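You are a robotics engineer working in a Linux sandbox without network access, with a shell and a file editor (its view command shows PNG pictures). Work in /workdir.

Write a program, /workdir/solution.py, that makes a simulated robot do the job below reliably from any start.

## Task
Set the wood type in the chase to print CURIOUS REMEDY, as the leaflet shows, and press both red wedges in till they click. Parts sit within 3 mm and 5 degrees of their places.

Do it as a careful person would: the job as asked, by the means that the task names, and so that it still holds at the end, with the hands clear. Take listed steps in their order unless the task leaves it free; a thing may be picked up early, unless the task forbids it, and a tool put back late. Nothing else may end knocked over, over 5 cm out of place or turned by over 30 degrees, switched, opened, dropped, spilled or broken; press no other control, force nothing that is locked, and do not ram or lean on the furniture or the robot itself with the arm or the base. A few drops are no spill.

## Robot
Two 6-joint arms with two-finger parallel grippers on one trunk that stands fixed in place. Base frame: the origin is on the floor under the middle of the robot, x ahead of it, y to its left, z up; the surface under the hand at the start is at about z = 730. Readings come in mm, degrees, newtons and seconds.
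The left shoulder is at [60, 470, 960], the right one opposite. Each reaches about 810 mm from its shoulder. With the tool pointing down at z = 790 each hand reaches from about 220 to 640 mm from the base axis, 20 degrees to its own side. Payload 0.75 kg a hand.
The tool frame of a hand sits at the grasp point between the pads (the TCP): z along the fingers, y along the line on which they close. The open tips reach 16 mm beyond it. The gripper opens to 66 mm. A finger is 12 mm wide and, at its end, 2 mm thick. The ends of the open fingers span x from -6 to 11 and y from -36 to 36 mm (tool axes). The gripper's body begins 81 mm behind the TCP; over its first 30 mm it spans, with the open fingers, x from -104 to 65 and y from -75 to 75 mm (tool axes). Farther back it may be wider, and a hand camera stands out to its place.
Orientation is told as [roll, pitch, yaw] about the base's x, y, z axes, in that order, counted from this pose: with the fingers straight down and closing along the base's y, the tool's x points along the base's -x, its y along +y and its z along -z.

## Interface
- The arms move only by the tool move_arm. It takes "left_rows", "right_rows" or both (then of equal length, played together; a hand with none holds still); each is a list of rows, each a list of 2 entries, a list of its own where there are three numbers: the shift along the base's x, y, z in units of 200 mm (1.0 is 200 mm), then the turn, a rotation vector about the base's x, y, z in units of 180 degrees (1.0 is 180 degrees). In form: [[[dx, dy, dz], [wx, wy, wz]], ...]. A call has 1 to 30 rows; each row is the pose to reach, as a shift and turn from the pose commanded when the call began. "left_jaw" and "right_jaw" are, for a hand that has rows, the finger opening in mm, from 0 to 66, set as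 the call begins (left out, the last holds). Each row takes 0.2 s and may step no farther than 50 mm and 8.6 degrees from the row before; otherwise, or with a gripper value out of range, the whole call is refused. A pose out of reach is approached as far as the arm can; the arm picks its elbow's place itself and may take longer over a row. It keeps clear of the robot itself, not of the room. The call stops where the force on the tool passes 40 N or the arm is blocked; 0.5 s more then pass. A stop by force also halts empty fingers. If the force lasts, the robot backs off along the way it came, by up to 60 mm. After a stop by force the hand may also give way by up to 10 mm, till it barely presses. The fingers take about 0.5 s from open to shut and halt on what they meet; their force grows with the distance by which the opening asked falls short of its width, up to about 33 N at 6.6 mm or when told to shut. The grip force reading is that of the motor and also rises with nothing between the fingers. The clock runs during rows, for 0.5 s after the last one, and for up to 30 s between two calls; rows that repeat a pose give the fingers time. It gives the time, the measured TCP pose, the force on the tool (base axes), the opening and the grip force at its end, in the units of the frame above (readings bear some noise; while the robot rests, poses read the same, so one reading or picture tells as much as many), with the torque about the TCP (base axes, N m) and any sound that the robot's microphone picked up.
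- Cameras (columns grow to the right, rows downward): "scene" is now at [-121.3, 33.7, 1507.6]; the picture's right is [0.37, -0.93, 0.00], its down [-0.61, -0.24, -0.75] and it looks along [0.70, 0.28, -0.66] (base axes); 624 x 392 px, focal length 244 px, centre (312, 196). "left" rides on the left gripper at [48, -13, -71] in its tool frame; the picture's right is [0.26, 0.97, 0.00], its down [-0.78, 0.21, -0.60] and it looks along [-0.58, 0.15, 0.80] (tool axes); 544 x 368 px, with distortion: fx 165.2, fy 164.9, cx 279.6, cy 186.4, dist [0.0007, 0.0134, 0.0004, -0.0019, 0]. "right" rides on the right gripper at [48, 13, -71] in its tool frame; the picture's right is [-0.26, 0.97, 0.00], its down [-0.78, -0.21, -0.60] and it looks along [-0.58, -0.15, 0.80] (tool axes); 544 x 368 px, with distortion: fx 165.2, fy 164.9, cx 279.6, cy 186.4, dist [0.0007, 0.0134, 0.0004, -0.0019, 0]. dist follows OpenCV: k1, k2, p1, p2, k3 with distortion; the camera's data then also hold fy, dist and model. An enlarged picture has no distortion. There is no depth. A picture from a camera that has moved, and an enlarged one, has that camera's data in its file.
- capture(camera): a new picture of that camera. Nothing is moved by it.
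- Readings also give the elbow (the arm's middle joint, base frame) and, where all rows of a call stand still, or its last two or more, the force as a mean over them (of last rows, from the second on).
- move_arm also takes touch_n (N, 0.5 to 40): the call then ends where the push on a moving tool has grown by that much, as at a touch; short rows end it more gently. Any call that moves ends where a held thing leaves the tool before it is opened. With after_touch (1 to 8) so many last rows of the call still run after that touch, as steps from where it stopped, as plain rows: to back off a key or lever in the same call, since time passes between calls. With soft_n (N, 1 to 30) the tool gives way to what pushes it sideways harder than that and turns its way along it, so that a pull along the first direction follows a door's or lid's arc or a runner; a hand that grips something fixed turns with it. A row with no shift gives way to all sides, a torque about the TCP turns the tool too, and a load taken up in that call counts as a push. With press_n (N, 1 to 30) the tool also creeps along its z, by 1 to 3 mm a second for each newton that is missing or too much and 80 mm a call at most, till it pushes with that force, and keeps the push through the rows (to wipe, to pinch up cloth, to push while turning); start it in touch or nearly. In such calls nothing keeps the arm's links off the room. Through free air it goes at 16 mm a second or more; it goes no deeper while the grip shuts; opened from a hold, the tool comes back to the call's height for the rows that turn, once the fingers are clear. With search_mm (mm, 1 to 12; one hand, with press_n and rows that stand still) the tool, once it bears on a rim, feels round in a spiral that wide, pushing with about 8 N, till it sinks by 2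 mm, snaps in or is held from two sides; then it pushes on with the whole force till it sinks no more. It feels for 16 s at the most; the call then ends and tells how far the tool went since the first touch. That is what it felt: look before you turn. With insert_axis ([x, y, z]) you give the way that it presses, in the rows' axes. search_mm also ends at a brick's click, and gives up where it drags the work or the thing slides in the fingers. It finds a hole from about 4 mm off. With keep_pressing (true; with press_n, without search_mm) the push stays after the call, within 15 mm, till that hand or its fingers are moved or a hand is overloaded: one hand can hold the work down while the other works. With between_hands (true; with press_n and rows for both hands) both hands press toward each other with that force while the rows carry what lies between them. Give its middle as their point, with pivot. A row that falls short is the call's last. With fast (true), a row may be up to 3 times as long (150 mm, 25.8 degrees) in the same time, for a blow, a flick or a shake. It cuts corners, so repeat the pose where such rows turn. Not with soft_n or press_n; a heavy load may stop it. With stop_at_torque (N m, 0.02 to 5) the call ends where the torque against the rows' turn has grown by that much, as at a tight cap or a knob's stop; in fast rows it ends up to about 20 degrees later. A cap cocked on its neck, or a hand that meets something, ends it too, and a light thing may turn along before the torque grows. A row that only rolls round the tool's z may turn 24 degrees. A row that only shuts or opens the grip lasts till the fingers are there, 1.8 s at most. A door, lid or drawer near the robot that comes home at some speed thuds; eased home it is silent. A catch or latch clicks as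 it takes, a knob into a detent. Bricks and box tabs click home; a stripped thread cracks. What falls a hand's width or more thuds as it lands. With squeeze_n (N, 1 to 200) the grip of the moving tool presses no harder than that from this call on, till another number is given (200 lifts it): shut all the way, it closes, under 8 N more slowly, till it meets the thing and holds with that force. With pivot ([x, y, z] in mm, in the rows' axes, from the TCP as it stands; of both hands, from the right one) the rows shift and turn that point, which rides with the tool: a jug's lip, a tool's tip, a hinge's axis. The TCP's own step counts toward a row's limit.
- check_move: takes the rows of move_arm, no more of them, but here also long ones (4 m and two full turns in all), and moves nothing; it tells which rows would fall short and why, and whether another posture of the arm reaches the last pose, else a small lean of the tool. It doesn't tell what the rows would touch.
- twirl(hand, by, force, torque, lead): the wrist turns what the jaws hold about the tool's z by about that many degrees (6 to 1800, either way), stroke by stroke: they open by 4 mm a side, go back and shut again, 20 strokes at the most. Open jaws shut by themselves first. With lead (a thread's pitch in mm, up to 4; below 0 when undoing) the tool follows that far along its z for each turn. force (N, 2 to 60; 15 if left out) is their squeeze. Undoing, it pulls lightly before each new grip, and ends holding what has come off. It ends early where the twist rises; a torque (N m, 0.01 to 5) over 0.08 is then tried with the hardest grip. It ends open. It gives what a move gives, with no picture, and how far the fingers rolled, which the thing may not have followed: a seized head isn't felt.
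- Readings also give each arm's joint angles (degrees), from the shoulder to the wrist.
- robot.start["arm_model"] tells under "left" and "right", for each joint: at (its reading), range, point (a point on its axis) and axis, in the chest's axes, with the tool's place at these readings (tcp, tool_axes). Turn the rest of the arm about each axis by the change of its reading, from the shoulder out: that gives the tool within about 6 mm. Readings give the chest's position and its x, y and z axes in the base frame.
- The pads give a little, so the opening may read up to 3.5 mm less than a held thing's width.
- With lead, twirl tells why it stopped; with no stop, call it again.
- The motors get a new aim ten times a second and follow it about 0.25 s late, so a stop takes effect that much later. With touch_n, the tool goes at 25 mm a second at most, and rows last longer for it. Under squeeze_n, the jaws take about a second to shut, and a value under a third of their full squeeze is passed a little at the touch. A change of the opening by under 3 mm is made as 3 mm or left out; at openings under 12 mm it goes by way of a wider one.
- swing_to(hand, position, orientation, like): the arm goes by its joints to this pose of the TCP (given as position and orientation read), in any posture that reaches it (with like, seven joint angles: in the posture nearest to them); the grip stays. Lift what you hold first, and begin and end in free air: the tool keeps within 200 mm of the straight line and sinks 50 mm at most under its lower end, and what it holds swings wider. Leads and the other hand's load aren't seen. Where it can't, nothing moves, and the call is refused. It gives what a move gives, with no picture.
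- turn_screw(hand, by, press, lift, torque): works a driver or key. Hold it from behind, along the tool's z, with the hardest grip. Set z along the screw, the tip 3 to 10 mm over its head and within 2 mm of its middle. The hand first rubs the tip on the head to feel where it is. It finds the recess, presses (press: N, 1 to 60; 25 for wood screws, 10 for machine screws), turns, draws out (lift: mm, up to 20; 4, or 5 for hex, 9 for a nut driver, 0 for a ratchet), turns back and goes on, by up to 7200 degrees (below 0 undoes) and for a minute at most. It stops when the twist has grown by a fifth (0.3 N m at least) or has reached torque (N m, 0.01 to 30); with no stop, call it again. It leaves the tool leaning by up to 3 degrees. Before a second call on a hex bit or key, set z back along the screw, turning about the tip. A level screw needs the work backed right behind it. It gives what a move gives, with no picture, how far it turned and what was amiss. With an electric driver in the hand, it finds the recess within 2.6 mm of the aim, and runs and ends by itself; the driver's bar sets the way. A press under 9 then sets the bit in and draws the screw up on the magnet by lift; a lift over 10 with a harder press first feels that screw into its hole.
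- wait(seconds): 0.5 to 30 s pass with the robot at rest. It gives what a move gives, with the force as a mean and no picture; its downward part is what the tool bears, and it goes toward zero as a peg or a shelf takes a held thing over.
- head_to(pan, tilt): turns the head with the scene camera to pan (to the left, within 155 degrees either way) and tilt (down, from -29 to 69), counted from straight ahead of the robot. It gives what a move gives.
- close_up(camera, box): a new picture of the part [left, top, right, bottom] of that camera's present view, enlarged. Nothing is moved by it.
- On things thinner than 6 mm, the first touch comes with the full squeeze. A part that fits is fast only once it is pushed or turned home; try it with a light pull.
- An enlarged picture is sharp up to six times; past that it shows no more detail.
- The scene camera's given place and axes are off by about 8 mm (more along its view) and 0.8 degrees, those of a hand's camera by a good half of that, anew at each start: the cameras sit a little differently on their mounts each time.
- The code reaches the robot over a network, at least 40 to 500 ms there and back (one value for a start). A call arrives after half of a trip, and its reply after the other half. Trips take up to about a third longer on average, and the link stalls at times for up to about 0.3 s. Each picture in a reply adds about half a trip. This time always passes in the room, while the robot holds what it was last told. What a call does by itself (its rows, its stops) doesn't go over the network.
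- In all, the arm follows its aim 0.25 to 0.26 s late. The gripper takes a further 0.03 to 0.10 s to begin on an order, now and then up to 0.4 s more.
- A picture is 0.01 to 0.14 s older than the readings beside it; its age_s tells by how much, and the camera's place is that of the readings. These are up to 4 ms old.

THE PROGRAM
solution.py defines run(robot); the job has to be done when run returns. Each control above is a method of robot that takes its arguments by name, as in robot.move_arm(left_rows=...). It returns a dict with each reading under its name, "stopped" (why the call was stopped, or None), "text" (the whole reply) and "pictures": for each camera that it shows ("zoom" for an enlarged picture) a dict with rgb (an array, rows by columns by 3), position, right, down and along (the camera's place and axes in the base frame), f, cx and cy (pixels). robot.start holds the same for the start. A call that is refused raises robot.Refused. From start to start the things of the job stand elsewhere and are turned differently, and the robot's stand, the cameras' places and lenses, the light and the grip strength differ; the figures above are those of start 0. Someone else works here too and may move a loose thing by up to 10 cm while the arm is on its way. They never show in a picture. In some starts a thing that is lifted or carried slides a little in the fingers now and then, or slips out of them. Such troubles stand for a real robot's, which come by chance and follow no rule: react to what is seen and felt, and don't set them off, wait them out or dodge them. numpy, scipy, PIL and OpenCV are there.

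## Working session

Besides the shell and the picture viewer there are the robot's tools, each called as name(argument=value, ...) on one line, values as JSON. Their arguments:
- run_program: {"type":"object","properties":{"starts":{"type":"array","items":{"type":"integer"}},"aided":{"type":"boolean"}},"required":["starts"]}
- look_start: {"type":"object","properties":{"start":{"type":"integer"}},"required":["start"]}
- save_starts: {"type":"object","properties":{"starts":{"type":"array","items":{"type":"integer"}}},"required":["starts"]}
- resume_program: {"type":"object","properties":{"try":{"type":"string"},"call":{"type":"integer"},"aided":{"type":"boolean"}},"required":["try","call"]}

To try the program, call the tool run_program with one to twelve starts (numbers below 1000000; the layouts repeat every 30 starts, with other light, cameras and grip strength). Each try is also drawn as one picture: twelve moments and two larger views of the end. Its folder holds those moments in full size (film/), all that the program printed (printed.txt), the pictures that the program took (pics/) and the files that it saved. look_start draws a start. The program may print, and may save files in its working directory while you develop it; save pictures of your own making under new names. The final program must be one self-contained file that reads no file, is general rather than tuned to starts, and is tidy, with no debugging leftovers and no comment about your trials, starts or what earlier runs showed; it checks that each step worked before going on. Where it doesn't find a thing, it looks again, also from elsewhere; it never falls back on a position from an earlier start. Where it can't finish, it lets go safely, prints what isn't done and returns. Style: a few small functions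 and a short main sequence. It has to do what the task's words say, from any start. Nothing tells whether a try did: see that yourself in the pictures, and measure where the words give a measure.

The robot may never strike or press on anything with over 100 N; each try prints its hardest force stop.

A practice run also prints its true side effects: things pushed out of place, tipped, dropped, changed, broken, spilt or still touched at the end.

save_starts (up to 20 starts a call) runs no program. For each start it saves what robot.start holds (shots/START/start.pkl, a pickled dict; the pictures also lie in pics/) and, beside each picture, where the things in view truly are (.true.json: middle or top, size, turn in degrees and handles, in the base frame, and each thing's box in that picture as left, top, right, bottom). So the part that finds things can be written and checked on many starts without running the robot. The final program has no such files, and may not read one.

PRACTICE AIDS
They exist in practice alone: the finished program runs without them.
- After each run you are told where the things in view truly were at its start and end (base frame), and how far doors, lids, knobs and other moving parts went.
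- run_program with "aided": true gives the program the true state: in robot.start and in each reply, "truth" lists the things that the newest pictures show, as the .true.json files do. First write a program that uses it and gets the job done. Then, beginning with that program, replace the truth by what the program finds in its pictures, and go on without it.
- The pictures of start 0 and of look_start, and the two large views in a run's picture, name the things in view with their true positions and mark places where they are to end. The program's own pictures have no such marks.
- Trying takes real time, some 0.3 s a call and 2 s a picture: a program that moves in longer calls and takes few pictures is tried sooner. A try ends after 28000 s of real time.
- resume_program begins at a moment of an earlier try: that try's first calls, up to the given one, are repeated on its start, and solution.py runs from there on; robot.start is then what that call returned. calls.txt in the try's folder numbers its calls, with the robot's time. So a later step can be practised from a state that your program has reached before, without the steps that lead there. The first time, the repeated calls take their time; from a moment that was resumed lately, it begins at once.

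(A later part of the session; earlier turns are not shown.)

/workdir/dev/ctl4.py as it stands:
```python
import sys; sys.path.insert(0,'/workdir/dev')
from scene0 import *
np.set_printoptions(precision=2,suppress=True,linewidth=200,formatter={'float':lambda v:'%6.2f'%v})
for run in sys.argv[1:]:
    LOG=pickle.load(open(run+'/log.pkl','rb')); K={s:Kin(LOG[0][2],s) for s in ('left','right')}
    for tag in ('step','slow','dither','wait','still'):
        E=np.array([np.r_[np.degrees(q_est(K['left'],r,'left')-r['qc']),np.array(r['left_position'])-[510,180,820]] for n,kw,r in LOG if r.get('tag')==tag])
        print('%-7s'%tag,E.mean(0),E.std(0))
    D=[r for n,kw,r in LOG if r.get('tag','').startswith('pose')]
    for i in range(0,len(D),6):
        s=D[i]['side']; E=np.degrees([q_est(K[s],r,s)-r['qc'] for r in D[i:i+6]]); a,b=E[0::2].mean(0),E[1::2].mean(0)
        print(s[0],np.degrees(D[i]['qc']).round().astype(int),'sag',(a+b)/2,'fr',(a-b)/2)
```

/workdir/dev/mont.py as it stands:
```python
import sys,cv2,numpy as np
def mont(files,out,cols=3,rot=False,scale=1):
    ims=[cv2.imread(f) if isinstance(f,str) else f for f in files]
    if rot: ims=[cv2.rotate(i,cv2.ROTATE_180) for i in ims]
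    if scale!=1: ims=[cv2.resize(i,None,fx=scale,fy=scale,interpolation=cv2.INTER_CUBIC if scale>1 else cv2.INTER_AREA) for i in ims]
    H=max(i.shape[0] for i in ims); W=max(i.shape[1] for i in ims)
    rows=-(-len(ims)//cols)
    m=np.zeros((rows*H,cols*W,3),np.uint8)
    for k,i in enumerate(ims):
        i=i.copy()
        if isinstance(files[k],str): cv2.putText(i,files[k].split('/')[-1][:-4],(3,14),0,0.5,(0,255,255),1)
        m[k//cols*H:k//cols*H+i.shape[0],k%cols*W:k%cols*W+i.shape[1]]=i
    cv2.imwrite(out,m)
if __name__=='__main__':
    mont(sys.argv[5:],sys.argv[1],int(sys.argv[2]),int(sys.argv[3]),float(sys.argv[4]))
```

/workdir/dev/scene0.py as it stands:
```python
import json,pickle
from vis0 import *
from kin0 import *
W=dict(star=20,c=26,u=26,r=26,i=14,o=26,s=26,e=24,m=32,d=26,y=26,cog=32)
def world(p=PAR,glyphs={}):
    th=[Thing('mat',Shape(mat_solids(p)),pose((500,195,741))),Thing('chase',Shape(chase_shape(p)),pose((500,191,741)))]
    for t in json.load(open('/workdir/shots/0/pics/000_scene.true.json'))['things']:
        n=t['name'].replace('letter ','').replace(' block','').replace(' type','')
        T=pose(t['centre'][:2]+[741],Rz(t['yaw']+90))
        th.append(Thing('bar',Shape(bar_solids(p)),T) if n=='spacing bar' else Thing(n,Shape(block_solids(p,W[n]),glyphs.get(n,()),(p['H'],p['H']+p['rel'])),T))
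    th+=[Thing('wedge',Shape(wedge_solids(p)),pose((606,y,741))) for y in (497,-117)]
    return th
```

run_program(starts=[0,1])

```text
start 0: the program crashed; ended at 45 s after 35 calls; force stops 0; side effects: none; picture: runs/011_start0/film.png
truly, at the start (base frame, mm): spacing bar middle [625.0, 195.0, 747.0], turned -89.0 degrees; star type block middle [606.0, 365.0, 753.0], turned 85.0 degrees; letter c block middle [528.0, 15.0, 753.0], turned -88.0 degrees; letter u block middle [450.0, 15.0, 753.0], turned -92.0 degrees; letter r block middle [528.0, -51.0, 753.0], turned -83.0 degrees; letter i block middle [606.0, 431.0, 753.0], turned -94.0 degrees; letter o block middle [528.0, 497.0, 753.0], turned -97.0 degrees; letter u block middle [450.0, 365.0, 753.0], turned -92.0 degrees; letter s block middle [450.0, -51.0, 753.0], turned 97.0 degrees; letter r block middle [528.0, 431.0, 753.0], turned -84.0 degrees; letter e block middle [450.0, 431.0, 753.0], turned 85.0 degrees; letter m block middle [606.0, 15.0, 753.0], turned -91.0 degrees; letter e block middle [528.0, -117.0, 753.0], turned -83.0 degrees; letter d block middle [450.0, 497.0, 753.0], turned 96.0 degrees; letter y block middle [450.0, -117.0, 753.0], turned -88.0 degrees; cog type block middle [528.0, 365.0, 753.0], turned -88.0 degrees
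truly, at the end (base frame, mm): spacing bar middle [625.0, 195.0, 747.0], turned -89.0 degrees; star type block middle [606.0, 365.0, 753.0], turned 85.0 degrees; letter c block middle [528.0, 15.0, 753.0], turned -88.0 degrees; letter u block middle [450.0, 15.0, 753.0], turned -92.0 degrees; letter r block middle [528.0, -51.0, 753.0], turned -83.0 degrees; letter i block middle [606.0, 431.0, 753.0], turned -94.0 degrees; letter o block middle [528.0, 497.0, 753.0], turned -97.0 degrees; letter u block middle [450.0, 365.0, 753.0], turned -92.0 degrees; letter s block middle [450.0, -51.0, 753.0], turned 97.0 degrees; letter r block middle [528.0, 431.0, 753.0], turned -84.0 degrees; letter e block middle [450.0, 431.0, 753.0], turned 85.0 degrees; letter m block middle [606.0, 15.0, 753.0], turned -91.0 degrees; letter e block middle [528.0, -117.0, 753.0], turned -83.0 degrees; letter d block middle [450.0, 497.0, 753.0], turned 96.0 degrees; letter y block middle [450.0, -117.0, 753.0], turned -88.0 degrees; cog type block middle [528.0, 365.0, 753.0], turned -88.0 degrees
Traceback (most recent call last):
  File "solution.py", line 112, in run
    play(L,[q0+d],'away'); play(L,[q0+np.radians([.4,1.5,.6,.6,.7,.6])*t*(-1)**i for i,t in enumerate(np.linspace(1,0,12))],'dither')
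                           ~~~~^^^^^^^^^^^^^^^^^^^^^^^^^^^^^^^^^^^^^^^^^^^^^^^^^^^^^^^^^^^^^^^^^^^^^^^^^^^^^^^^^^^^^^^^^^^^^^^^^^^^^^
  File "solution.py", line 95, in play
    L.r=L.robot.move_arm(**{L.side+'_rows':rows}); L.cp,L.cR=p,R
        ~~~~~~~~~~~~~~~~^^^^^^^^^^^^^^^^^^^^^^^^^
  File "solution.py", line 54, in f
    r=getattr(s.robot,name)(**kw); LOG.append((name,kw,r)); return r
Refused: row 1 steps farther than a row can; nothing moved

start 1: the program crashed; ended at 58 s after 35 calls; force stops 0; side effects: none; picture: runs/011_start1/film.png
truly, at the start (base frame, mm): spacing bar middle [625.0, 195.0, 747.0], turned -89.0 degrees; star type block middle [606.0, 365.0, 753.0], turned 85.0 degrees; letter c block middle [528.0, 15.0, 753.0], turned -88.0 degrees; letter u block middle [450.0, 15.0, 753.0], turned -92.0 degrees; letter r block middle [528.0, -51.0, 753.0], turned -83.0 degrees; letter i block middle [606.0, 431.0, 753.0], turned -94.0 degrees; letter o block middle [528.0, 497.0, 753.0], turned -97.0 degrees; letter u block middle [450.0, 365.0, 753.0], turned -92.0 degrees; letter s block middle [450.0, -51.0, 753.0], turned 97.0 degrees; letter r block middle [528.0, 431.0, 753.0], turned -84.0 degrees; letter e block middle [450.0, 431.0, 753.0], turned 85.0 degrees; letter m block middle [606.0, 15.0, 753.0], turned -91.0 degrees; letter e block middle [528.0, -117.0, 753.0], turned -83.0 degrees; letter d block middle [450.0, 497.0, 753.0], turned 96.0 degrees; letter y block middle [450.0, -117.0, 753.0], turned -88.0 degrees; cog type block middle [528.0, 365.0, 753.0], turned -88.0 degrees
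truly, at the end (base frame, mm): spacing bar middle [625.0, 195.0, 747.0], turned -89.0 degrees; star type block middle [606.0, 365.0, 753.0], turned 85.0 degrees; letter c block middle [528.0, 15.0, 753.0], turned -88.0 degrees; letter u block middle [450.0, 15.0, 753.0], turned -92.0 degrees; letter r block middle [528.0, -51.0, 753.0], turned -83.0 degrees; letter i block middle [606.0, 431.0, 753.0], turned -94.0 degrees; letter o block middle [528.0, 497.0, 753.0], turned -97.0 degrees; letter u block middle [450.0, 365.0, 753.0], turned -92.0 degrees; letter s block middle [450.0, -51.0, 753.0], turned 97.0 degrees; letter r block middle [528.0, 431.0, 753.0], turned -84.0 degrees; letter e block middle [450.0, 431.0, 753.0], turned 85.0 degrees; letter m block middle [606.0, 15.0, 753.0], turned -91.0 degrees; letter e block middle [528.0, -117.0, 753.0], turned -83.0 degrees; letter d block middle [450.0, 497.0, 753.0], turned 96.0 degrees; letter y block middle [450.0, -117.0, 753.0], turned -88.0 degrees; cog type block middle [528.0, 365.0, 753.0], turned -88.0 degrees
Traceback (most recent call last):
  File "solution.py", line 112, in run
    play(L,[q0+d],'away'); play(L,[q0+np.radians([.4,1.5,.6,.6,.7,.6])*t*(-1)**i for i,t in enumerate(np.linspace(1,0,12))],'dither')
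                           ~~~~^^^^^^^^^^^^^^^^^^^^^^^^^^^^^^^^^^^^^^^^^^^^^^^^^^^^^^^^^^^^^^^^^^^^^^^^^^^^^^^^^^^^^^^^^^^^^^^^^^^^^^
  File "solution.py", line 95, in play
    L.r=L.robot.move_arm(**{L.side+'_rows':rows}); L.cp,L.cR=p,R
        ~~~~~~~~~~~~~~~~^^^^^^^^^^^^^^^^^^^^^^^^^
  File "solution.py", line 54, in f
    r=getattr(s.robot,name)(**kw); LOG.append((name,kw,r)); return r
Refused: row 1 steps farther than a row can; nothing moved
```

```bash
cd /workdir && sed -i "s/play(L,\[q0+d\],'away'); play(L,\[q0+np.radians/play(L,[q0+d],'away'); play(L,[q0]+[q0+np.radians/" solution.py && grep -n dither solution.py
```

```text
112:        play(L,[q0+d],'away'); play(L,[q0]+[q0+np.radians([.4,1.5,.6,.6,.7,.6])*t*(-1)**i for i,t in enumerate(np.linspace(1,0,12))],'dither')
```

run_program(starts=[0])

```text
start 0: the program ran to its end; ended at 370 s after 266 calls; force stops 0; side effects: none; picture: runs/012_start0/film.png
truly, at the start (base frame, mm): spacing bar middle [625.0, 195.0, 747.0], turned -89.0 degrees; star type block middle [606.0, 365.0, 753.0], turned 85.0 degrees; letter c block middle [528.0, 15.0, 753.0], turned -88.0 degrees; letter u block middle [450.0, 15.0, 753.0], turned -92.0 degrees; letter r block middle [528.0, -51.0, 753.0], turned -83.0 degrees; letter i block middle [606.0, 431.0, 753.0], turned -94.0 degrees; letter o block middle [528.0, 497.0, 753.0], turned -97.0 degrees; letter u block middle [450.0, 365.0, 753.0], turned -92.0 degrees; letter s block middle [450.0, -51.0, 753.0], turned 97.0 degrees; letter r block middle [528.0, 431.0, 753.0], turned -84.0 degrees; letter e block middle [450.0, 431.0, 753.0], turned 85.0 degrees; letter m block middle [606.0, 15.0, 753.0], turned -91.0 degrees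; letter e block middle [528.0, -117.0, 753.0], turned -83.0 degrees; letter d block middle [450.0, 497.0, 753.0], turned 96.0 degrees; letter y block middle [450.0, -117.0, 753.0], turned -88.0 degrees; cog type block middle [528.0, 365.0, 753.0], turned -88.0 degrees
truly, at the end (base frame, mm): spacing bar middle [624.0, 195.0, 747.0], turned -89.0 degrees; star type block middle [605.0, 365.0, 753.0], turned 85.0 degrees; letter c block middle [527.0, 15.0, 753.0], turned -88.0 degrees; letter u block middle [450.0, 14.0, 753.0], turned -92.0 degrees; letter r block middle [527.0, -51.0, 753.0], turned -83.0 degrees; letter i block middle [606.0, 432.0, 753.0], turned -95.0 degrees; letter o block middle [528.0, 497.0, 753.0], turned -97.0 degrees; letter u block middle [449.0, 365.0, 753.0], turned -92.0 degrees; letter s block middle [450.0, -57.0, 753.0], turned 92.0 degrees; letter r block middle [527.0, 431.0, 753.0], turned -84.0 degrees; letter e block middle [449.0, 431.0, 753.0], turned 85.0 degrees; letter m block middle [605.0, 15.0, 753.0], turned -91.0 degrees; letter e block middle [444.0, -175.0, 753.0], turned -49.0 degrees; letter d block middle [482.0, 540.0, 753.0], turned 87.0 degrees; letter y block middle [449.0, -117.0, 753.0], turned -89.0 degrees; cog type block middle [527.0, 365.0, 753.0], turned -88.0 degrees
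skip 450 480
skip 600 430
skip 450 200
```

```bash
cd /workdir && python3 dev/ctl4.py $(ls -d runs/*_start0 | tail -1)
```

```text
step    [ -0.02   0.54  -0.22   0.11   0.25   0.03  -0.96   0.25  -3.99] [  0.27   0.22   0.39   0.15   0.30   0.22   1.61   1.95   1.17]
slow    [  0.12   0.28   0.31   0.11  -0.10   0.04  -2.57  -0.15  -4.08] [  0.07   0.13   0.27   0.06   0.24   0.14   1.01   0.63   1.22]
dither  [  0.02   1.24   0.46  -0.14   0.06   0.04  -5.14   3.19 -13.83] [  0.11   0.17   0.13   0.07   0.17   0.14   1.05   0.78   1.73]
wait    [  0.01   1.16   0.35  -0.16  -0.11  -0.06  -3.81   2.67 -12.61] [  0.02   0.03   0.03   0.03   0.05   0.02   0.03   0.09   0.08]
still   [  0.02   1.12   0.40  -0.14  -0.14  -0.06  -3.93   2.58 -12.38] [  0.01   0.01   0.02   0.03   0.01   0.01   0.08   0.04   0.04]
l [  5 -13 137   0  56   5] sag [ -0.09   0.35   0.45   0.06   0.04  -0.14] fr [  0.07   0.55   0.20   0.14   0.18  -0.04]
l [ -1  23 110   0  47 -91] sag [  0.04   1.05   0.29  -0.04  -0.19   0.08] fr [  0.16   0.72   0.30   0.12   0.09   0.06]
l [  4  48  64   0  69 -86] sag [ -0.03   1.29   0.26  -0.05   0.20  -0.03] fr [  0.17   1.05   0.13   0.12   0.20   0.14]
l [ 35  35  87   0  57 -55] sag [  0.07   1.11   0.30  -0.11   0.05   0.11] fr [  0.19   0.89   0.18   0.10   0.17   0.06]
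l [ 34  51  58  14  63 -62] sag [  0.01   1.37   0.33  -0.11  -0.01   0.04] fr [  0.13   0.90   0.34   0.12   0.02   0.13]
l [ 45  48  65  17  54 -54] sag [ -0.05   1.44   0.38  -0.08   0.11  -0.04] fr [  0.17   1.08   0.05   0.12   0.25   0.02]
l [ 32  64  40  37  60 -43] sag [ -0.01   1.31   0.60  -0.29  -0.11   0.07] fr [  0.15   1.00   0.21   0.15   0.13   0.01]
l [ 37  19 117   0  44 127] sag [  0.13   0.87   0.36  -0.07   0.05   0.21] fr [  0.19   0.65   0.28   0.10   0.15   0.18]
l [16 50 53 20 72 10] sag [  0.05   1.41   0.21  -0.26   0.19   0.17] fr [  0.21   1.00   0.21   0.03   0.12   0.16]
r [  5 -13 137   0  56   5] sag [ -0.05   0.50   0.34   0.05   0.05  -0.06] fr [  0.06   0.50   0.43   0.16   0.11   0.06]
r [ 34  51  58  14  63 -62] sag [  0.00   1.34   0.22  -0.07   0.17   0.06] fr [  0.13   0.77   0.16   0.06   0.35   0.22]
r [ 45  48  65  17  54 -54] sag [  0.05   1.44   0.29  -0.13   0.18   0.18] fr [  0.03   0.95   0.35   0.17   0.09  -0.01]
r [ 32  64  40  37  60 -43] sag [ -0.01   1.28   0.71  -0.16  -0.01   0.00] fr [  0.16   1.00   0.01   0.09   0.14   0.17]
r [ 37  19 117   0  44 127] sag [ -0.01   0.81   0.36   0.06  -0.04  -0.04] fr [  0.19   0.73   0.31   0.22   0.15   0.08]
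r [16 50 53 20 72 10] sag [ -0.07   1.37   0.31  -0.17   0.06   0.01] fr [  0.09   1.12   0.05   0.13   0.24   0.17]
```

View /workdir/runs/012_start0/film.png

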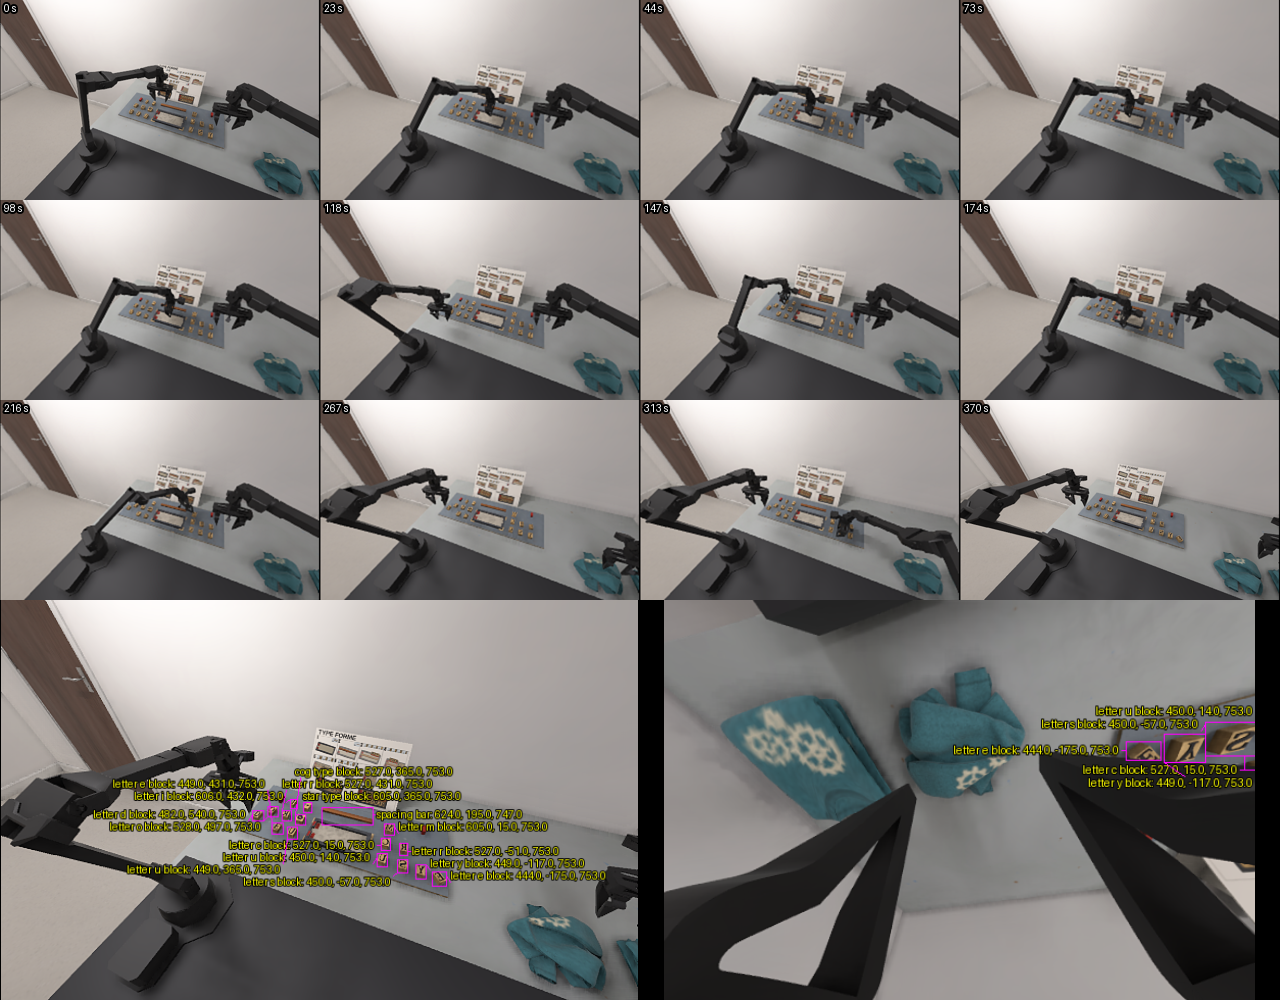

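```bash
cd /workdir && python3 - <<'E'
import pickle
L=pickle.load(open('runs/012_start0/log.pkl','rb'))
for i,(n,kw,r) in enumerate(L):
    for s in ('left','right'):
        if r.get('side')==s and r[s+'_position'][2]<781 and r.get('tag')=='away' and L[i-4][2][s+'_position'][2]>781: print(i,s,r[s+'_position'],r[s+'_wrist_force'])
E
ls runs/012_start0 runs/012_start0/film; head -5 runs/012_start0/calls.txt | cut -c1-300
```

```text
110 left [424.9, 205.8, 778.3] [1.4, 0.1, 1.8]
123 left [493.9, 113.3, 769.3] [1.7, -0.5, 2.4]
136 left [424.3, 27.8, 779.2] [8.3, -4.2, 12.8]
215 right [412.9, -25.5, 770.7] [-2.1, -2.0, 5.6]
228 right [541.4, -42.0, 772.2] [5.1, 0.4, 6.8]
runs/012_start0:
calls.txt
film
film.png
log.pkl
pics
printed.txt
solution.py

runs/012_start0/film:
00_0s.png
01_23s.png
02_44s.png
03_73s.png
04_98s.png
05_118s.png
06_147s.png
07_174s.png
08_216s.png
09_267s.png
10_313s.png
11_370s.png
1 2.1 s swing_to
2 3.0 s move_arm
3 3.8 s move_arm
4 4.8 s move_arm
5 5.6 s move_arm
```

```bash
cd /workdir && python3 - <<'E'
import pickle,numpy as np,cv2
G=pickle.load(open('dev/glyphs.pkl','rb'))
for k,loops in G.items():
    m=np.zeros((400,400),np.uint8)
    cv2.fillPoly(m,[np.round(l*10+199.5).astype(int) for l in loops],1)
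    ys,xs=np.nonzero(m); c=np.array([xs.mean(),ys.mean()])-199.5
    a=np.vstack(loops)
    f=np.roll(m[::-1,::-1],tuple(np.round(2*c[::-1]).astype(int)),(0,1))
    print(k,sum(len(l) for l in loops),'centroid',(c/10).round(2),'bbox',a.min(0).round(1),a.max(0).round(1),'iou180 %.2f'%((m&f).sum()/(m|f).sum()))
for k in G: print(k,' | '.join(' '.join('%d,%d'%tuple(np.round(10*v)) for v in l) for l in G[k]))
E
python3 - <<'E'
import sys; sys.path.insert(0,'/workdir/dev')
import pickle
from scene0 import *
p,th,VT=pickle.load(open('/workdir/dev/bundle.pkl','rb'))
print({k:round(float(v),2) for k,v in p.items()})
E
```

```text
d 28 centroid [0.07 0.22] bbox [-14.4 -10.8] [14.4 10.9] iou180 0.52
e 33 centroid [-0.18 -1.35] bbox [-14.4  -9.8] [14.4  9.8] iou180 0.25
u 32 centroid [ 0.34 -1.69] bbox [-14.4 -11. ] [14.4 10.9] iou180 0.09
cog 54 centroid [ 0.02 -0.11] bbox [-13.4 -13.3] [13.4 13.2] iou180 0.95
r 32 centroid [-0.29 -1.31] bbox [-14.3 -10.9] [14.4 10.8] iou180 0.56
o 34 centroid [-0.04 -0.07] bbox [-14.4 -11. ] [14.5 10.8] iou180 0.89
i 15 centroid [ 0.24 -0.  ] bbox [-14.4  -4.9] [14.4  4.9] iou180 0.88
star 8 centroid [-0.06  0.07] bbox [-8. -8.] [8.  8.1] iou180 0.95
y 27 centroid [ 1.8  -0.35] bbox [-14.4 -10.9] [14.4 10.9] iou180 0.20
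s 42 centroid [-0.11 -0.16] bbox [-14.3 -10.8] [14.3 11. ] iou180 0.68
c 32 centroid [ 0.01 -2.59] bbox [-14.4 -11. ] [14.3 10.6] iou180 0.06
m 33 centroid [0.35 0.31] bbox [-14.4 -13.9] [14.3 13.8] iou180 0.35
d 131,57 102,88 47,108 -30,109 -97,92 -128,65 -144,25 -144,-108 -131,-107 -120,-81 117,-80 124,-83 131,-107 142,-108 144,12 | 122,-12 118,-24 98,-31 -83,-32 -121,-24 -124,10 -116,29 -88,48 -34,57 29,57 66,51 92,40 116,17
e 144,85 73,85 75,72 111,69 120,64 121,-6 109,-22 29,-22 24,-15 15,-16 12,35 41,42 44,54 9,58 -41,55 -39,42 -9,34 -13,-12 -30,-21 -107,-21 -105,-16 -123,-11 -120,76 -67,87 -67,98 -143,96 -144,-98 -131,-96 -127,-78 -120,-72 121,-71 131,-97 142,-98
u 144,108 133,109 127,90 121,86 -66,84 -112,69 -136,43 -144,18 -143,-18 -132,-47 -106,-73 -79,-83 -54,-87 107,-86 123,-90 132,-110 143,-110 143,-9 131,-11 126,-33 120,-36 -62,-36 -86,-30 -103,-19 -114,-2 -116,16 -99,46 -64,67 112,68 126,58 131,39 144,39
cog 134,-11 132,-1 103,16 102,32 120,55 111,76 77,71 62,85 64,117 46,126 23,104 9,103 -3,108 -17,132 -38,128 -42,97 -59,86 -93,96 -106,82 -91,54 -98,35 -131,25 -134,3 -105,-13 -99,-29 -120,-56 -112,-75 -100,-79 -79,-73 -60,-88 -63,-118 -45,-128 -25,-112 0,-106 18,-133 40,-127 43,-102 56,-89 65,-86 94,-97 107,-81 93,-55 98,-40 128,-28 | 41,12 39,-17 17,-38 -14,-38 -33,-23 -39,-11 -38,9 -22,29 -2,40 23,35
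r 144,-109 143,13 134,41 120,58 90,72 45,73 10,62 -13,35 -121,85 -130,107 -143,108 -143,45 -19,-14 -21,-37 -120,-38 -130,-12 -143,-12 -143,-107 -130,-107 -125,-92 -108,-85 95,-84 123,-89 132,-109 | 124,2 120,-38 6,-38 2,-33 5,7 31,24 90,28 112,20
o 145,11 133,54 118,74 98,89 43,107 -30,108 -82,96 -119,71 -140,34 -144,-15 -130,-58 -100,-88 -39,-109 37,-110 88,-96 124,-69 138,-44 | 127,8 122,-24 109,-39 80,-53 42,-59 -37,-59 -81,-51 -103,-41 -117,-28 -123,0 -118,19 -82,50 -29,59 48,58 81,52 108,39 118,29
i 144,49 131,49 123,25 -118,22 -127,27 -132,48 -142,48 -144,-48 -131,-48 -123,-24 -41,-22 120,-24 127,-31 131,-49 143,-49
star 80,1 29,23 -1,81 -27,26 -80,-1 -28,-24 1,-80 25,-26
y 144,109 133,109 127,93 110,81 -30,26 -121,27 -130,59 -143,60 -144,-53 -130,-54 -110,-22 -32,-22 93,-76 115,-81 130,-108 143,-109 144,-3 133,-3 127,-25 117,-28 35,4 23,14 43,30 105,51 124,53 131,39 144,41
s 134,88 70,87 71,70 101,62 112,53 124,19 124,-9 112,-35 100,-47 74,-55 50,-35 21,50 9,75 -5,90 -31,106 -51,110 -83,108 -103,100 -128,74 -143,32 -143,-49 -130,-108 -58,-108 -58,-90 -98,-78 -112,-62 -123,-35 -125,13 -121,32 -107,50 -82,59 -65,59 -46,45 -32,19 -4,-62 17,-89 55,-107 88,-105 115,-91 135,-60 143,-20 142,41
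c 140,-24 143,53 129,103 64,104 65,92 105,84 118,63 123,21 117,-3 90,-33 53,-49 20,-54 -57,-48 -88,-36 -106,-22 -118,-5 -124,16 -123,52 -104,87 -60,93 -58,106 -129,106 -144,51 -139,-25 -115,-69 -93,-88 -67,-101 -33,-110 26,-110 81,-95 109,-77 121,-63
m 143,136 125,135 120,110 -105,109 -125,118 -130,136 -144,138 -144,40 -129,40 -118,65 41,63 50,56 13,38 -144,-11 -144,-20 44,-81 43,-89 11,-96 -115,-95 -122,-91 -129,-70 -144,-68 -144,-139 -130,-138 -123,-118 -106,-113 96,-114 117,-118 128,-138 142,-138 143,-62 -41,-1 141,59
{'a': 103.82, 'b': 46.72, 'wall': 14.08, 'floor': 5.91, 'top': 15.84, 'nw': 10.35, 'nd': 6.39, 'fy0': 88.63, 'fy1': 103.06, 'fx0': 12.36, 'fx1': 44.39, 'ty0': 106.82, 'ty1': 114.94, 'tx0': 16.33, 'tx1': 40.46, 'H': 21.14, 'L': 18.04, 'dw': 0.06, 'barw': 9.99, 'barl': 109.89, 'barh': 11.42, 'rel': 1.8, 'wl': 17.63, 'ww': 8.0, 'wh': 20.71, 'wt': 7.75, 'wb': 4.7, 'mx0': -100.0, 'mx1': 170.0, 'my0': -380.0, 'my1': 380.0}
```

```bash
mkdir -p /workdir/src && cd /workdir/src && python3 - <<'E'
import pickle,numpy as np,textwrap
G=pickle.load(open('../dev/glyphs.pkl','rb'))
out=[]
for k in 'star cog c d e i m o r s u y'.split():
    s=' | '.join(' '.join('%d,%d'%tuple(np.round(10*v)) for v in l) for l in G[k])
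    name=k.upper() if len(k)==1 else k
    W=dict(star=20,c=26,u=26,r=26,i=14,o=26,s=26,e=24,m=32,d=26,y=26,cog=32)[k]
    lines=textwrap.wrap('    "%s": (%d, """%s"""),'%(name,W,s),100,subsequent_indent='        ',break_on_hyphens=False)
    out+=lines
open('/tmp/glyph.txt','w').write('\n'.join(out)+'\n')
E
cat > 10_head.py <<'E'
"""Sets CURIOUS REMEDY in wood type in the chase and locks both rows with the red wedges.

The parts are found by matching their known shapes with the pictures. Every picture from a hand
also corrects the model of that arm. Lengths are in mm and poses are 4 x 4 matrices.
"""
import itertools

import cv2
import numpy as np
from numpy.linalg import inv, norm
from scipy.linalg import block_diag
from scipy.ndimage import gaussian_filter1d
from scipy.spatial import ConvexHull
from scipy.spatial.transform import Rotation

# ---------------------------------------------------------------- the forme and its parts

# The leaflet's rows, each set from the right wall: the far one (+1), then the near one (-1).
ROWS = {1: ["star", *"CURIOUS"], -1: [*"REMEDY", "cog"]}

# Each sort's width, and the outlines of its face in tenths of a mm (x runs up the letter).
SORTS = {
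E
cat /tmp/glyph.txt >> 10_head.py
cat >> 10_head.py <<'E'
}
SYMMETRIC = {"star", "cog", "I", "O", "bar", "wedge"}  # the same after half a turn
BODY, RELIEF = 21.2, 1.8  # heights of a block and of the face on it
INNER_X, INNER_Y, WALL, FLOOR, RIM = 46.75, 103.85, 14.05, 5.9, 15.85  # the chase
ROW_X = 28.4  # from the middle of the chase to the middle of a row
TABLE = 730.0

BOARD, IRON, STONE = (108, 118, 132), (72, 72, 80), (170, 162, 150)
WOOD, BROWN, RED = (205, 165, 110), (150, 92, 52), (150, 45, 42)
INK, BLACK = (48, 46, 50), (35, 35, 35)


class Mishap(Exception):
    """A step did not work out."""


# ---------------------------------------------------------------- poses and shapes

def pose(position=(0, 0, 0), rotation=np.eye(3)):
    T = np.eye(4)
    T[:3, :3], T[:3, 3] = rotation, position
    return T


def turn(x=0, y=0, z=0):
    """The pose turned by this rotation vector, in degrees."""
    return pose(rotation=Rotation.from_rotvec([x, y, z], degrees=True).as_matrix())


def shift(x=0, y=0, z=0):
    return pose((x, y, z))


def apply(T, points):
    return np.asarray(points) @ T[:3, :3].T + T[:3, 3]


def nudge(T, step):
    """T shifted by step[:3] and turned about its own origin by step[3:] / 100 rad."""
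    return pose(T[:3, 3] + step[:3], Rotation.from_rotvec(step[3:] / 100).as_matrix() @ T[:3, :3])


def between(A, B):
    """The nudge that takes A to B."""
    spin = Rotation.from_matrix(B[:3, :3] @ A[:3, :3].T).as_rotvec()
    return np.r_[B[:3, 3] - A[:3, 3], 100 * spin]


def box(xs, ys, zs):
    return np.array(list(itertools.product(xs, ys, zs)), float)


class Shape:
    """Coloured convex solids, perhaps with a raised face, and points along all their edges."""

    def __init__(self, solids, face=""):
        self.solids, edges = [], []
        for corners, colour in solids:
            planes = np.unique(ConvexHull(corners).equations.round(5) + 0.0, axis=0)
            touches = abs(corners @ planes[:, :3].T + planes[:, 3]) < 0.01
            edges += [(corners[i], corners[j], False)
                      for i, j in itertools.combinations(range(len(corners)), 2)
                      if (touches[i] & touches[j]).sum() > 1]
            self.solids.append((planes, np.array(colour, float)))
        self.loops = [np.array([[*p.split(","), 10 * BODY] for p in loop.split()], float) / 10
                      for loop in face.split("|") if loop]
        edges += [(a, b, True) for loop in self.loops for a, b in zip(loop, np.roll(loop, -1, 0))]
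        rows = []
        for a, b, inked in edges:
            length = norm(b - a)
            count = int(length / 1.5 + 0.3 if inked else min(length / 2, np.sqrt(10 * length)))
            rows += [np.r_[a + (b - a) * (i + 0.5) / count, (b - a) / length, inked]
                     for i in range(count)]
        rows = np.array(rows)
        self.points, self.tangents, self.inked = rows[:, :3], rows[:, 3:6], rows[:, 6] > 0
        self.corners = np.vstack([corners for corners, _ in solids])
        self.size = np.ptp(self.corners, axis=0)
        self.radius = norm(self.size) / 2


def chase_shape():
    x, y = INNER_X + WALL, INNER_Y + WALL
    solids = [(box((-x, x), (-y, y), (0, FLOOR - 0.1)), IRON),
              (box((1 - x, x - 1), (1 - y, y - 1), (FLOOR - 1, FLOOR)), STONE)]
    for s in (-1, 1):
        solids += [(box((s * INNER_X, s * x), (-y, y), (FLOOR, RIM)), IRON),
                   (box((-10.35, 10.35), (s * (INNER_Y + 6.4), s * y), (FLOOR, RIM)), IRON),
                   (box((s * 10.35, s * INNER_X), (INNER_Y, y), (FLOOR, RIM)), IRON),
                   (box((s * 10.35, s * INNER_X), (-INNER_Y, -y), (FLOOR, RIM)), IRON),
                   (box((s * 12.4, s * 44.4), (88.6, 103.1), (FLOOR, FLOOR + 0.05)), RED),
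                   (box((s * 16.3, s * 40.5), (106.8, 114.9), (RIM, RIM + 0.05)), RED)]
    return Shape(solids)


SHAPES = {name: Shape([(box((-18, 18), (-width / 2, width / 2), (0, BODY)), WOOD)], face)
          for name, (width, face) in SORTS.items()}
SHAPES["bar"] = Shape([(box((-10, 10), (-109.9, 109.9), (0, 11.6)), BROWN)])
SHAPES["wedge"] = Shape([(np.vstack([box((-17.65, 17.65), (-4.7, 4.7), (0,)),
                                     box((-17.65, 17.65), (-8, 8), (7.75, 20.7))]), RED)])
SHAPES["chase"] = chase_shape()


E
cat > 20_vision.py <<'E'
# ---------------------------------------------------------------- seeing

# How far a thing may lie from where it is thought to be, as a nudge.
FIXED = np.full(6, 0.01)
KNOWN = np.array([0.7, 0.7, 0.02, 0.02, 0.02, 2])
FLAT = np.array([5, 5, 0.02, 0.02, 0.02, 15])
LOOSE = np.array([5, 5, 5, 15, 15, 15])


class Thing:
    """A shape at a pose. A fit tells how many edge points show and what share of them agrees."""

    def __init__(self, name, T, slack=KNOWN, shape=None):
        self.name, self.T, self.slack, self.shape = name, T, slack, shape or SHAPES[name]
        self.shown = self.agrees = 0

    @property
    def middle(self):
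        return apply(self.T, (0, 0, self.shape.size[2] / 2))


class View:
    """A picture without distortion, its camera's pose T, and the covariance of that pose."""

    def __init__(self, image, f, centre, T):
        self.image, self.f, self.centre, self.T = image, f, np.array(centre), T
        self.covariance = np.diag(FIXED ** 2)
        self.hidden = np.zeros(image.shape[:2], np.uint8)

    def project(self, points):
        local = (points - self.T[:3, 3]) @ self.T[:3, :3]
        return self.centre + self.f * local[..., :2] / np.maximum(local[..., 2:], 1e-3)

    def rays(self, pixels):
        rays = np.c_[(pixels - self.centre) / self.f, np.ones(len(pixels))] @ self.T[:3, :3].T
        return rays / norm(rays, axis=1, keepdims=True)

    def pixels(self):
        return np.indices(self.hidden.shape)[::-1].reshape(2, -1).T

    def shows(self, points):
        """Which of the points lie in the picture, and not behind a finger."""
        pixels = self.project(points)
        inside = ((pixels > 4) & (pixels < np.subtract(self.hidden.shape[::-1], 5))).all(1)
        inside[inside] = self.hidden[tuple(pixels[inside].astype(int).T[::-1])] == 0
        return inside

    def cover(self, mask, points, margin):
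        outline = cv2.convexHull(self.project(points).clip(-3e4, 3e4).astype(np.int32))
        cv2.fillConvexPoly(mask, outline, 1)
        cv2.polylines(mask, [outline], True, 1, int(2 * margin))

    def overhead(self, centre, span, grain):
        """The picture as if the camera looked straight down, at grain mm a pixel about centre."""
        half = int(span / grain)
        top = View(np.zeros((2 * half + 1, 2 * half + 1)), (self.T[2, 3] - centre[2]) / grain,
                   (0, 0), pose(self.T[:3, 3], np.diag([1, -1, -1])))
        top.centre = half - top.project(centre)
        source = self.project(self.T[:3, 3] + top.rays(top.pixels())).astype(np.float32)
        blur = 0.3 * grain * self.f / norm(centre - self.T[:3, 3])
        top.image = cv2.remap(cv2.GaussianBlur(self.image, (0, 0), blur),
                              source.reshape(*top.hidden.shape, 2), None, cv2.INTER_LINEAR,
                              borderValue=BOARD)
        return top


def view_of(picture):
    rgb, f, centre = picture["rgb"], picture["f"], np.array([picture["cx"], picture["cy"]])
    if "dist" in picture:
        lens = [np.array([[f, 0, centre[0]], [0, fy, centre[1]], [0, 0, 1]])
                for fy in (picture["fy"], f)]
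        rgb = cv2.undistort(rgb, lens[0], np.array(picture["dist"]), None, lens[1])
    axes = np.transpose([picture["right"], picture["down"], picture["along"]])
    return View(rgb.astype(np.float32), f, centre - 0.5,
                pose(picture["position"], Rotation.from_matrix(axes).as_matrix()))


def cast(things, eye, rays):
    """For each ray, the distance to the first thing that it meets and the colour there."""
    depth, colours = np.full(len(rays), 1e5), np.tile(np.array(BOARD, float), (len(rays), 1))
    for thing in things:
        miss = norm(np.cross(rays, thing.middle - eye), axis=1)
        near = np.flatnonzero(miss < thing.shape.radius + 1)
        origin, local = apply(inv(thing.T), eye), rays[near] @ thing.T[:3, :3]
        for planes, colour in thing.shape.solids if len(near) else ():
            slope = planes[:, :3] @ local.T + 1e-9
            reach = -(planes[:, :3] @ origin + planes[:, 3])[:, None] / slope
            entries = np.where(slope < 0, reach, -1e5)
            entry, leave = entries.max(0), np.where(slope > 0, reach, 1e5).min(0)
            hit = (0 < entry) & (entry < leave) & (entry < depth[near])
            upward = (planes[:, :3] @ thing.T[2, :3])[entries[:, hit].argmax(0)]
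            depth[near[hit]] = entry[hit]
            colours[near[hit]] = np.outer(0.55 + 0.45 * upward.clip(-0.3, 1), colour)
    return depth, colours


def visible_edges(view, things):
    """Edge points that should show: owner, own place, normal in the picture, colours beside."""
    eye, parts = view.T[:3, 3], []
    for k, thing in enumerate(things):
        own, tangents, inked = thing.shape.points.copy(), thing.shape.tangents, thing.shape.inked
        turned_away = np.cross(tangents, apply(inv(thing.T), eye) - own)[:, 2] > 0
        own[inked & turned_away, 2] += RELIEF
        parts.append((np.full(len(own), k), own, apply(thing.T, own),
                      tangents @ thing.T[:3, :3].T, inked))
    columns = [np.concatenate(column) for column in zip(*parts)]
    owner, own, points, tangents, inked = [c[view.shows(columns[2])] for c in columns]
    pixels = view.project(points)
    normals = (view.project(points + 0.1 * tangents) - pixels)[:, ::-1] * (-1, 1)
    normals /= norm(normals, axis=1, keepdims=True) + 1e-9
    rays = view.rays(np.vstack([pixels, pixels - 1.5 * normals, pixels + 1.5 * normals]))
    depth, colours = cast(things, eye, rays)
    _, before, after = colours.reshape(3, -1, 3)
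    before[inked] = INK
    clear = depth[:len(points)] > norm(points - eye, axis=1) - 0.5
    clear &= norm(np.log(after / before), axis=1) > 0.3
    return [c[clear] for c in (owner, own, pixels, normals, before, after)]


def find_edges(view, pixels, normals, before, after, reach):
    """How far along each normal the expected change of colour lies, and whether there is one."""
    steps = np.arange(-reach - 3, reach + 3.1, 0.5)
    lines = pixels[:, None] + steps[:, None] * normals[:, None]
    aside = normals[:, None, ::-1] * (-1, 1)
    profile = sum(cv2.remap(view.image, (lines + k * aside).astype(np.float32), None,
                            cv2.INTER_LINEAR, borderMode=cv2.BORDER_REPLICATE)
                  for k in (-1, 0, 1)) / 3
    slope = gaussian_filter1d((profile * (after - before)[:, None]).sum(2), 1.6, order=1)
    left, mid, right = slope[:, 4:-6], slope[:, 5:-5], slope[:, 6:-4]
    change = np.log((profile[:, 9:-1] + 8) / (profile[:, 1:-9] + 8))
    wanted = np.log((after + 8) / (before + 8))[:, None]
    size = norm(wanted, axis=2)
    along = (change * wanted).sum(2) / size
    peak = (mid > left) & (mid >= right) & (mid > 0)
    peak &= along > np.maximum(0.25 * size, 0.75 * norm(change, axis=2))
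    score = peak * np.minimum(along / size, 1) * np.exp(-0.5 * (steps[5:-5] / reach) ** 2)
    best = np.arange(len(pixels)), score.argmax(1)
    fine = 0.25 * (left - right)[best] / np.minimum((left - 2 * mid + right)[best], -1e-6)
    found = score[best] > 0
    return np.where(found, steps[5:-5][best[1]] + fine, 0), found


def fit(view, things, reaches):
    """Moves the camera and the things, within their slack, till their edges match the picture."""
    movers = [view, *things]
    starts, step = [mover.T for mover in movers], np.zeros(6 * len(movers))
    prior = block_diag(inv(view.covariance), *[np.diag(t.slack ** -2.0) for t in things])
    for reach in reaches:
        owner, own, pixels, normals, before, after = visible_edges(view, things)
        if len(owner) < 10:
            return 0.0
        offsets, found = find_edges(view, pixels, normals, before, after, reach)
        targets = pixels + offsets[:, None] * normals
        for scale in np.maximum(0.5, reach * np.array([0.3, 0.22, 0.17, 0.13])):
            frames = np.array([thing.T for thing in things])[owner]
            levers = np.einsum("nij,nj->ni", frames[:, :3, :3], own)
            sights = levers + frames[:, :3, 3] - view.T[:3, 3]
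            errors = ((targets - view.project(sights + view.T[:3, 3])) * normals).sum(1)
            local = sights @ view.T[:3, :3]
            pull = np.c_[normals, -(normals * local[:, :2]).sum(1) / local[:, 2]]
            pull = view.f / local[:, 2:] * pull @ view.T[:3, :3].T
            slopes = np.zeros((len(owner), len(movers), 6))
            slopes[:, 0] = -np.c_[pull, np.cross(sights, pull) / 100]
            slopes[np.arange(len(owner)), owner + 1] = np.c_[pull, np.cross(levers, pull) / 100]
            slopes = slopes.reshape(len(owner), -1)
            weighted = slopes.T * (found / (8 * (scale ** 2 + errors ** 2)))
            normal = weighted @ slopes + prior
            step += np.linalg.solve(normal, weighted @ errors - prior @ step)
            for mover, start, part in zip(movers, starts, step.reshape(-1, 6)):
                mover.T = nudge(start, part)
    view.covariance = inv(normal)[:6, :6]
    agree = found & (abs(errors) < np.maximum(0.7, 0.25 * view.f / local[:, 2]))
    for k, thing in enumerate(things):
        thing.shown = (owner == k).sum()
        thing.agrees = agree[owner == k].sum() / max(thing.shown, 1)
    return agree.mean()


def render(view, thing):
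    """The thing as the view would show it, and a mask of it with a narrow margin."""
    depth, colours = cast([thing], view.T[:3, 3], view.rays(view.pixels()))
    image = colours.reshape(*view.hidden.shape, 3).astype(np.uint8)
    if thing.shape.loops and apply(inv(thing.T), view.T[:3, 3])[2] > BODY:
        face = [(16 * view.project(apply(thing.T @ shift(z=RELIEF / 2), loop))).astype(np.int32)
                for loop in thing.shape.loops]
        cv2.fillPoly(image, face, INK, cv2.LINE_8, 4)
    mask = cv2.dilate((depth < 1e5).reshape(view.hidden.shape).astype(np.uint8), np.ones((5, 5)))
    return cv2.GaussianBlur(image.astype(np.float32), (0, 0), 0.6), mask


def guesses(view, name, place, span):
    """For each half turn, the score and pose at which the named thing best matches near place."""
    shape = SHAPES[name]
    grain, centre = max(1.25, shape.radius / 40), place + (0, 0, shape.size[2] / 2)
    whole = view.overhead(centre, shape.radius + 3 + span, grain)
    frame = view.overhead(centre, shape.radius + 3, grain)
    for half in (0,) if name in SYMMETRIC else (0, 180):
        best = []
        for yaw in half + np.arange(0, 180, 140 * grain / shape.radius):
            template, mask = render(frame, Thing(name, pose(place) @ turn(z=yaw)))
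            scores = cv2.matchTemplate(whole.image, template, cv2.TM_CCOEFF_NORMED, mask=mask)
            _, score, _, spot = cv2.minMaxLoc(np.where(abs(scores) <= 1, scores, 0))
            x, y = grain * (np.array(spot) - len(scores) // 2)
            best.append((score, name, shift(x, -y) @ pose(place) @ turn(z=yaw)))
        yield max(best, key=lambda guess: guess[0])


E
cat > /workdir/dev/lib.py <<'E'
import sys,glob,pickle,time
sys.path.insert(0,'/workdir/dev')
for _f in sorted(glob.glob('/workdir/src/[0-8]*.py')): exec(compile(open(_f).read(),_f,'exec'))
from mont import mont
np.set_printoptions(precision=2,suppress=True,linewidth=170)
def draw(view,things,scale=1,reach=2):
    owner,own,px,n,a,b=visible_edges(view,things)
    im=view.image.clip(0,255).astype('u1')[:,:,::-1].copy(); im[view.hidden>0]//=2; im[view.hidden>0,0]+=50
    im=cv2.resize(im,None,fx=scale,fy=scale,interpolation=cv2.INTER_CUBIC)
    if len(px)==0: return im
    off,ok=find_edges(view,px,n,a,b,reach)
    for u,o,e in zip(px,ok,abs(off)):
        cv2.circle(im,tuple(np.round(((u+.5)*scale-.5)*16).astype(int)),10,(0,255,0) if o and e<.7 else (0,255,255) if o else (0,0,255),-1,cv2.LINE_AA,4)
    return im
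def pic_of(e): return list(e[2]['pictures'].values())[0]
def yaw_of(T): return np.degrees(np.arctan2(T[1,0],T[0,0]))
E
cd /workdir && cat > /tmp/t1.py <<'E'
exec(open('/workdir/dev/lib.py').read())
L=pickle.load(open('/workdir/runs/006_start0/log.pkl','rb'))
v=view_of(pic_of(L[4])); t=time.time()
g=sorted(guesses(v,'chase',np.array([500.,150,740]),500),key=lambda g:-g[0]); print([(round(s,2),T[:3,3],yaw_of(T)) for s,n,T in g],time.time()-t)
v=view_of(pic_of(L[6])); v.covariance=np.diag(np.array([8,8,8,1.4,1.4,1.4])**2)
ch=Thing('chase',g[0][2],np.array([10,10,10,.02,.02,15])); t=time.time()
print(fit(v,[ch],(16,10,6,4,3,2,2)),ch.T[:3,3],yaw_of(ch.T),time.time()-t); T=v.T
ims=[draw(v,[ch])]
v=view_of(pic_of(L[7])); v.T=T; th=[ch]
for p in [(450,365),(450,431),(450,497),(528,365),(528,431),(528,497),(606,365),(606,431),(612,497)]:
    t=time.time(); place=np.r_[np.array(p)+ch.T[:2,3]-(495,190),ch.T[2,3]]
    g=sorted((g for n in [*SORTS,'wedge'] for g in guesses(v,n,place,15)),key=lambda g:-g[0])[:3]
    out=[]
    for s,n,TT in g:
        x=Thing(n,TT,FLAT); fit(v,[x],(4,3,2,2)); out.append((n,round(s,2),round(x.agrees,2),round(yaw_of(x.T))))
        if len(out)==1: th.append(x)
    print(p,out,th[-1].T[:2,3]-place[:2],round(time.time()-t,1))
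ims.append(draw(v,th)); mont(ims,'/tmp/m.png',2)
E
python3 /tmp/t1.py
```

```text
[(0.92, array([506.64, 203.16, 740.  ]), np.float64(0.0)), (0.89, array([506.64, 203.16, 740.  ]), np.float64(-1.5000000000000224))] 5.823424816131592
0.7677865612648221 [497.32 198.46 749.87] 0.5191195039554628 0.09467625617980957
(450, 365) [('U', 0.78, np.float64(0.89), -2), ('U', 0.78, np.float64(0.89), -2), ('I', 0.65, np.float64(0.58), 178)] [-1.59 -0.39] 3.6
(450, 431) [('E', 0.77, np.float64(0.87), 176), ('E', 0.75, np.float64(0.87), 176), ('R', 0.57, np.float64(0.41), -3)] [-2.17 -0.46] 3.7
(450, 497) [('D', 0.81, np.float64(0.86), -174), ('D', 0.71, np.float64(0.86), -174), ('U', 0.67, np.float64(0.62), -174)] [-2.8  -0.44] 3.8
(528, 365) [('cog', 0.84, np.float64(0.87), 3), ('star', 0.58, np.float64(0.36), 92), ('M', 0.45, np.float64(0.42), 3)] [-1.63  0.3 ] 3.8
(528, 431) [('R', 0.83, np.float64(0.87), 7), ('R', 0.63, np.float64(0.87), 6), ('I', 0.62, np.float64(0.64), 7)] [-2.25  0.29] 3.9
(528, 497) [('O', 0.82, np.float64(0.88), 173), ('D', 0.67, np.float64(0.69), 173), ('D', 0.66, np.float64(0.69), -7)] [-2.8   0.16] 3.9
(606, 365) [('star', 0.86, np.float64(0.81), 176), ('C', 0.49, np.float64(0.12), 110), ('wedge', 0.48, np.float64(0.12), 135)] [-1.69  0.95] 3.9
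(606, 431) [('I', 0.78, np.float64(0.82), 177), ('U', 0.57, np.float64(0.43), -3), ('U', 0.56, np.float64(0.43), -3)] [-2.28  0.96] 4.0
(612, 497) [('wedge', 0.81, np.float64(0.68), 1), ('star', 0.54, np.float64(0.2), 3), ('C', 0.42, np.float64(0.11), -51)] [-2.79 -0.98] 3.7
```

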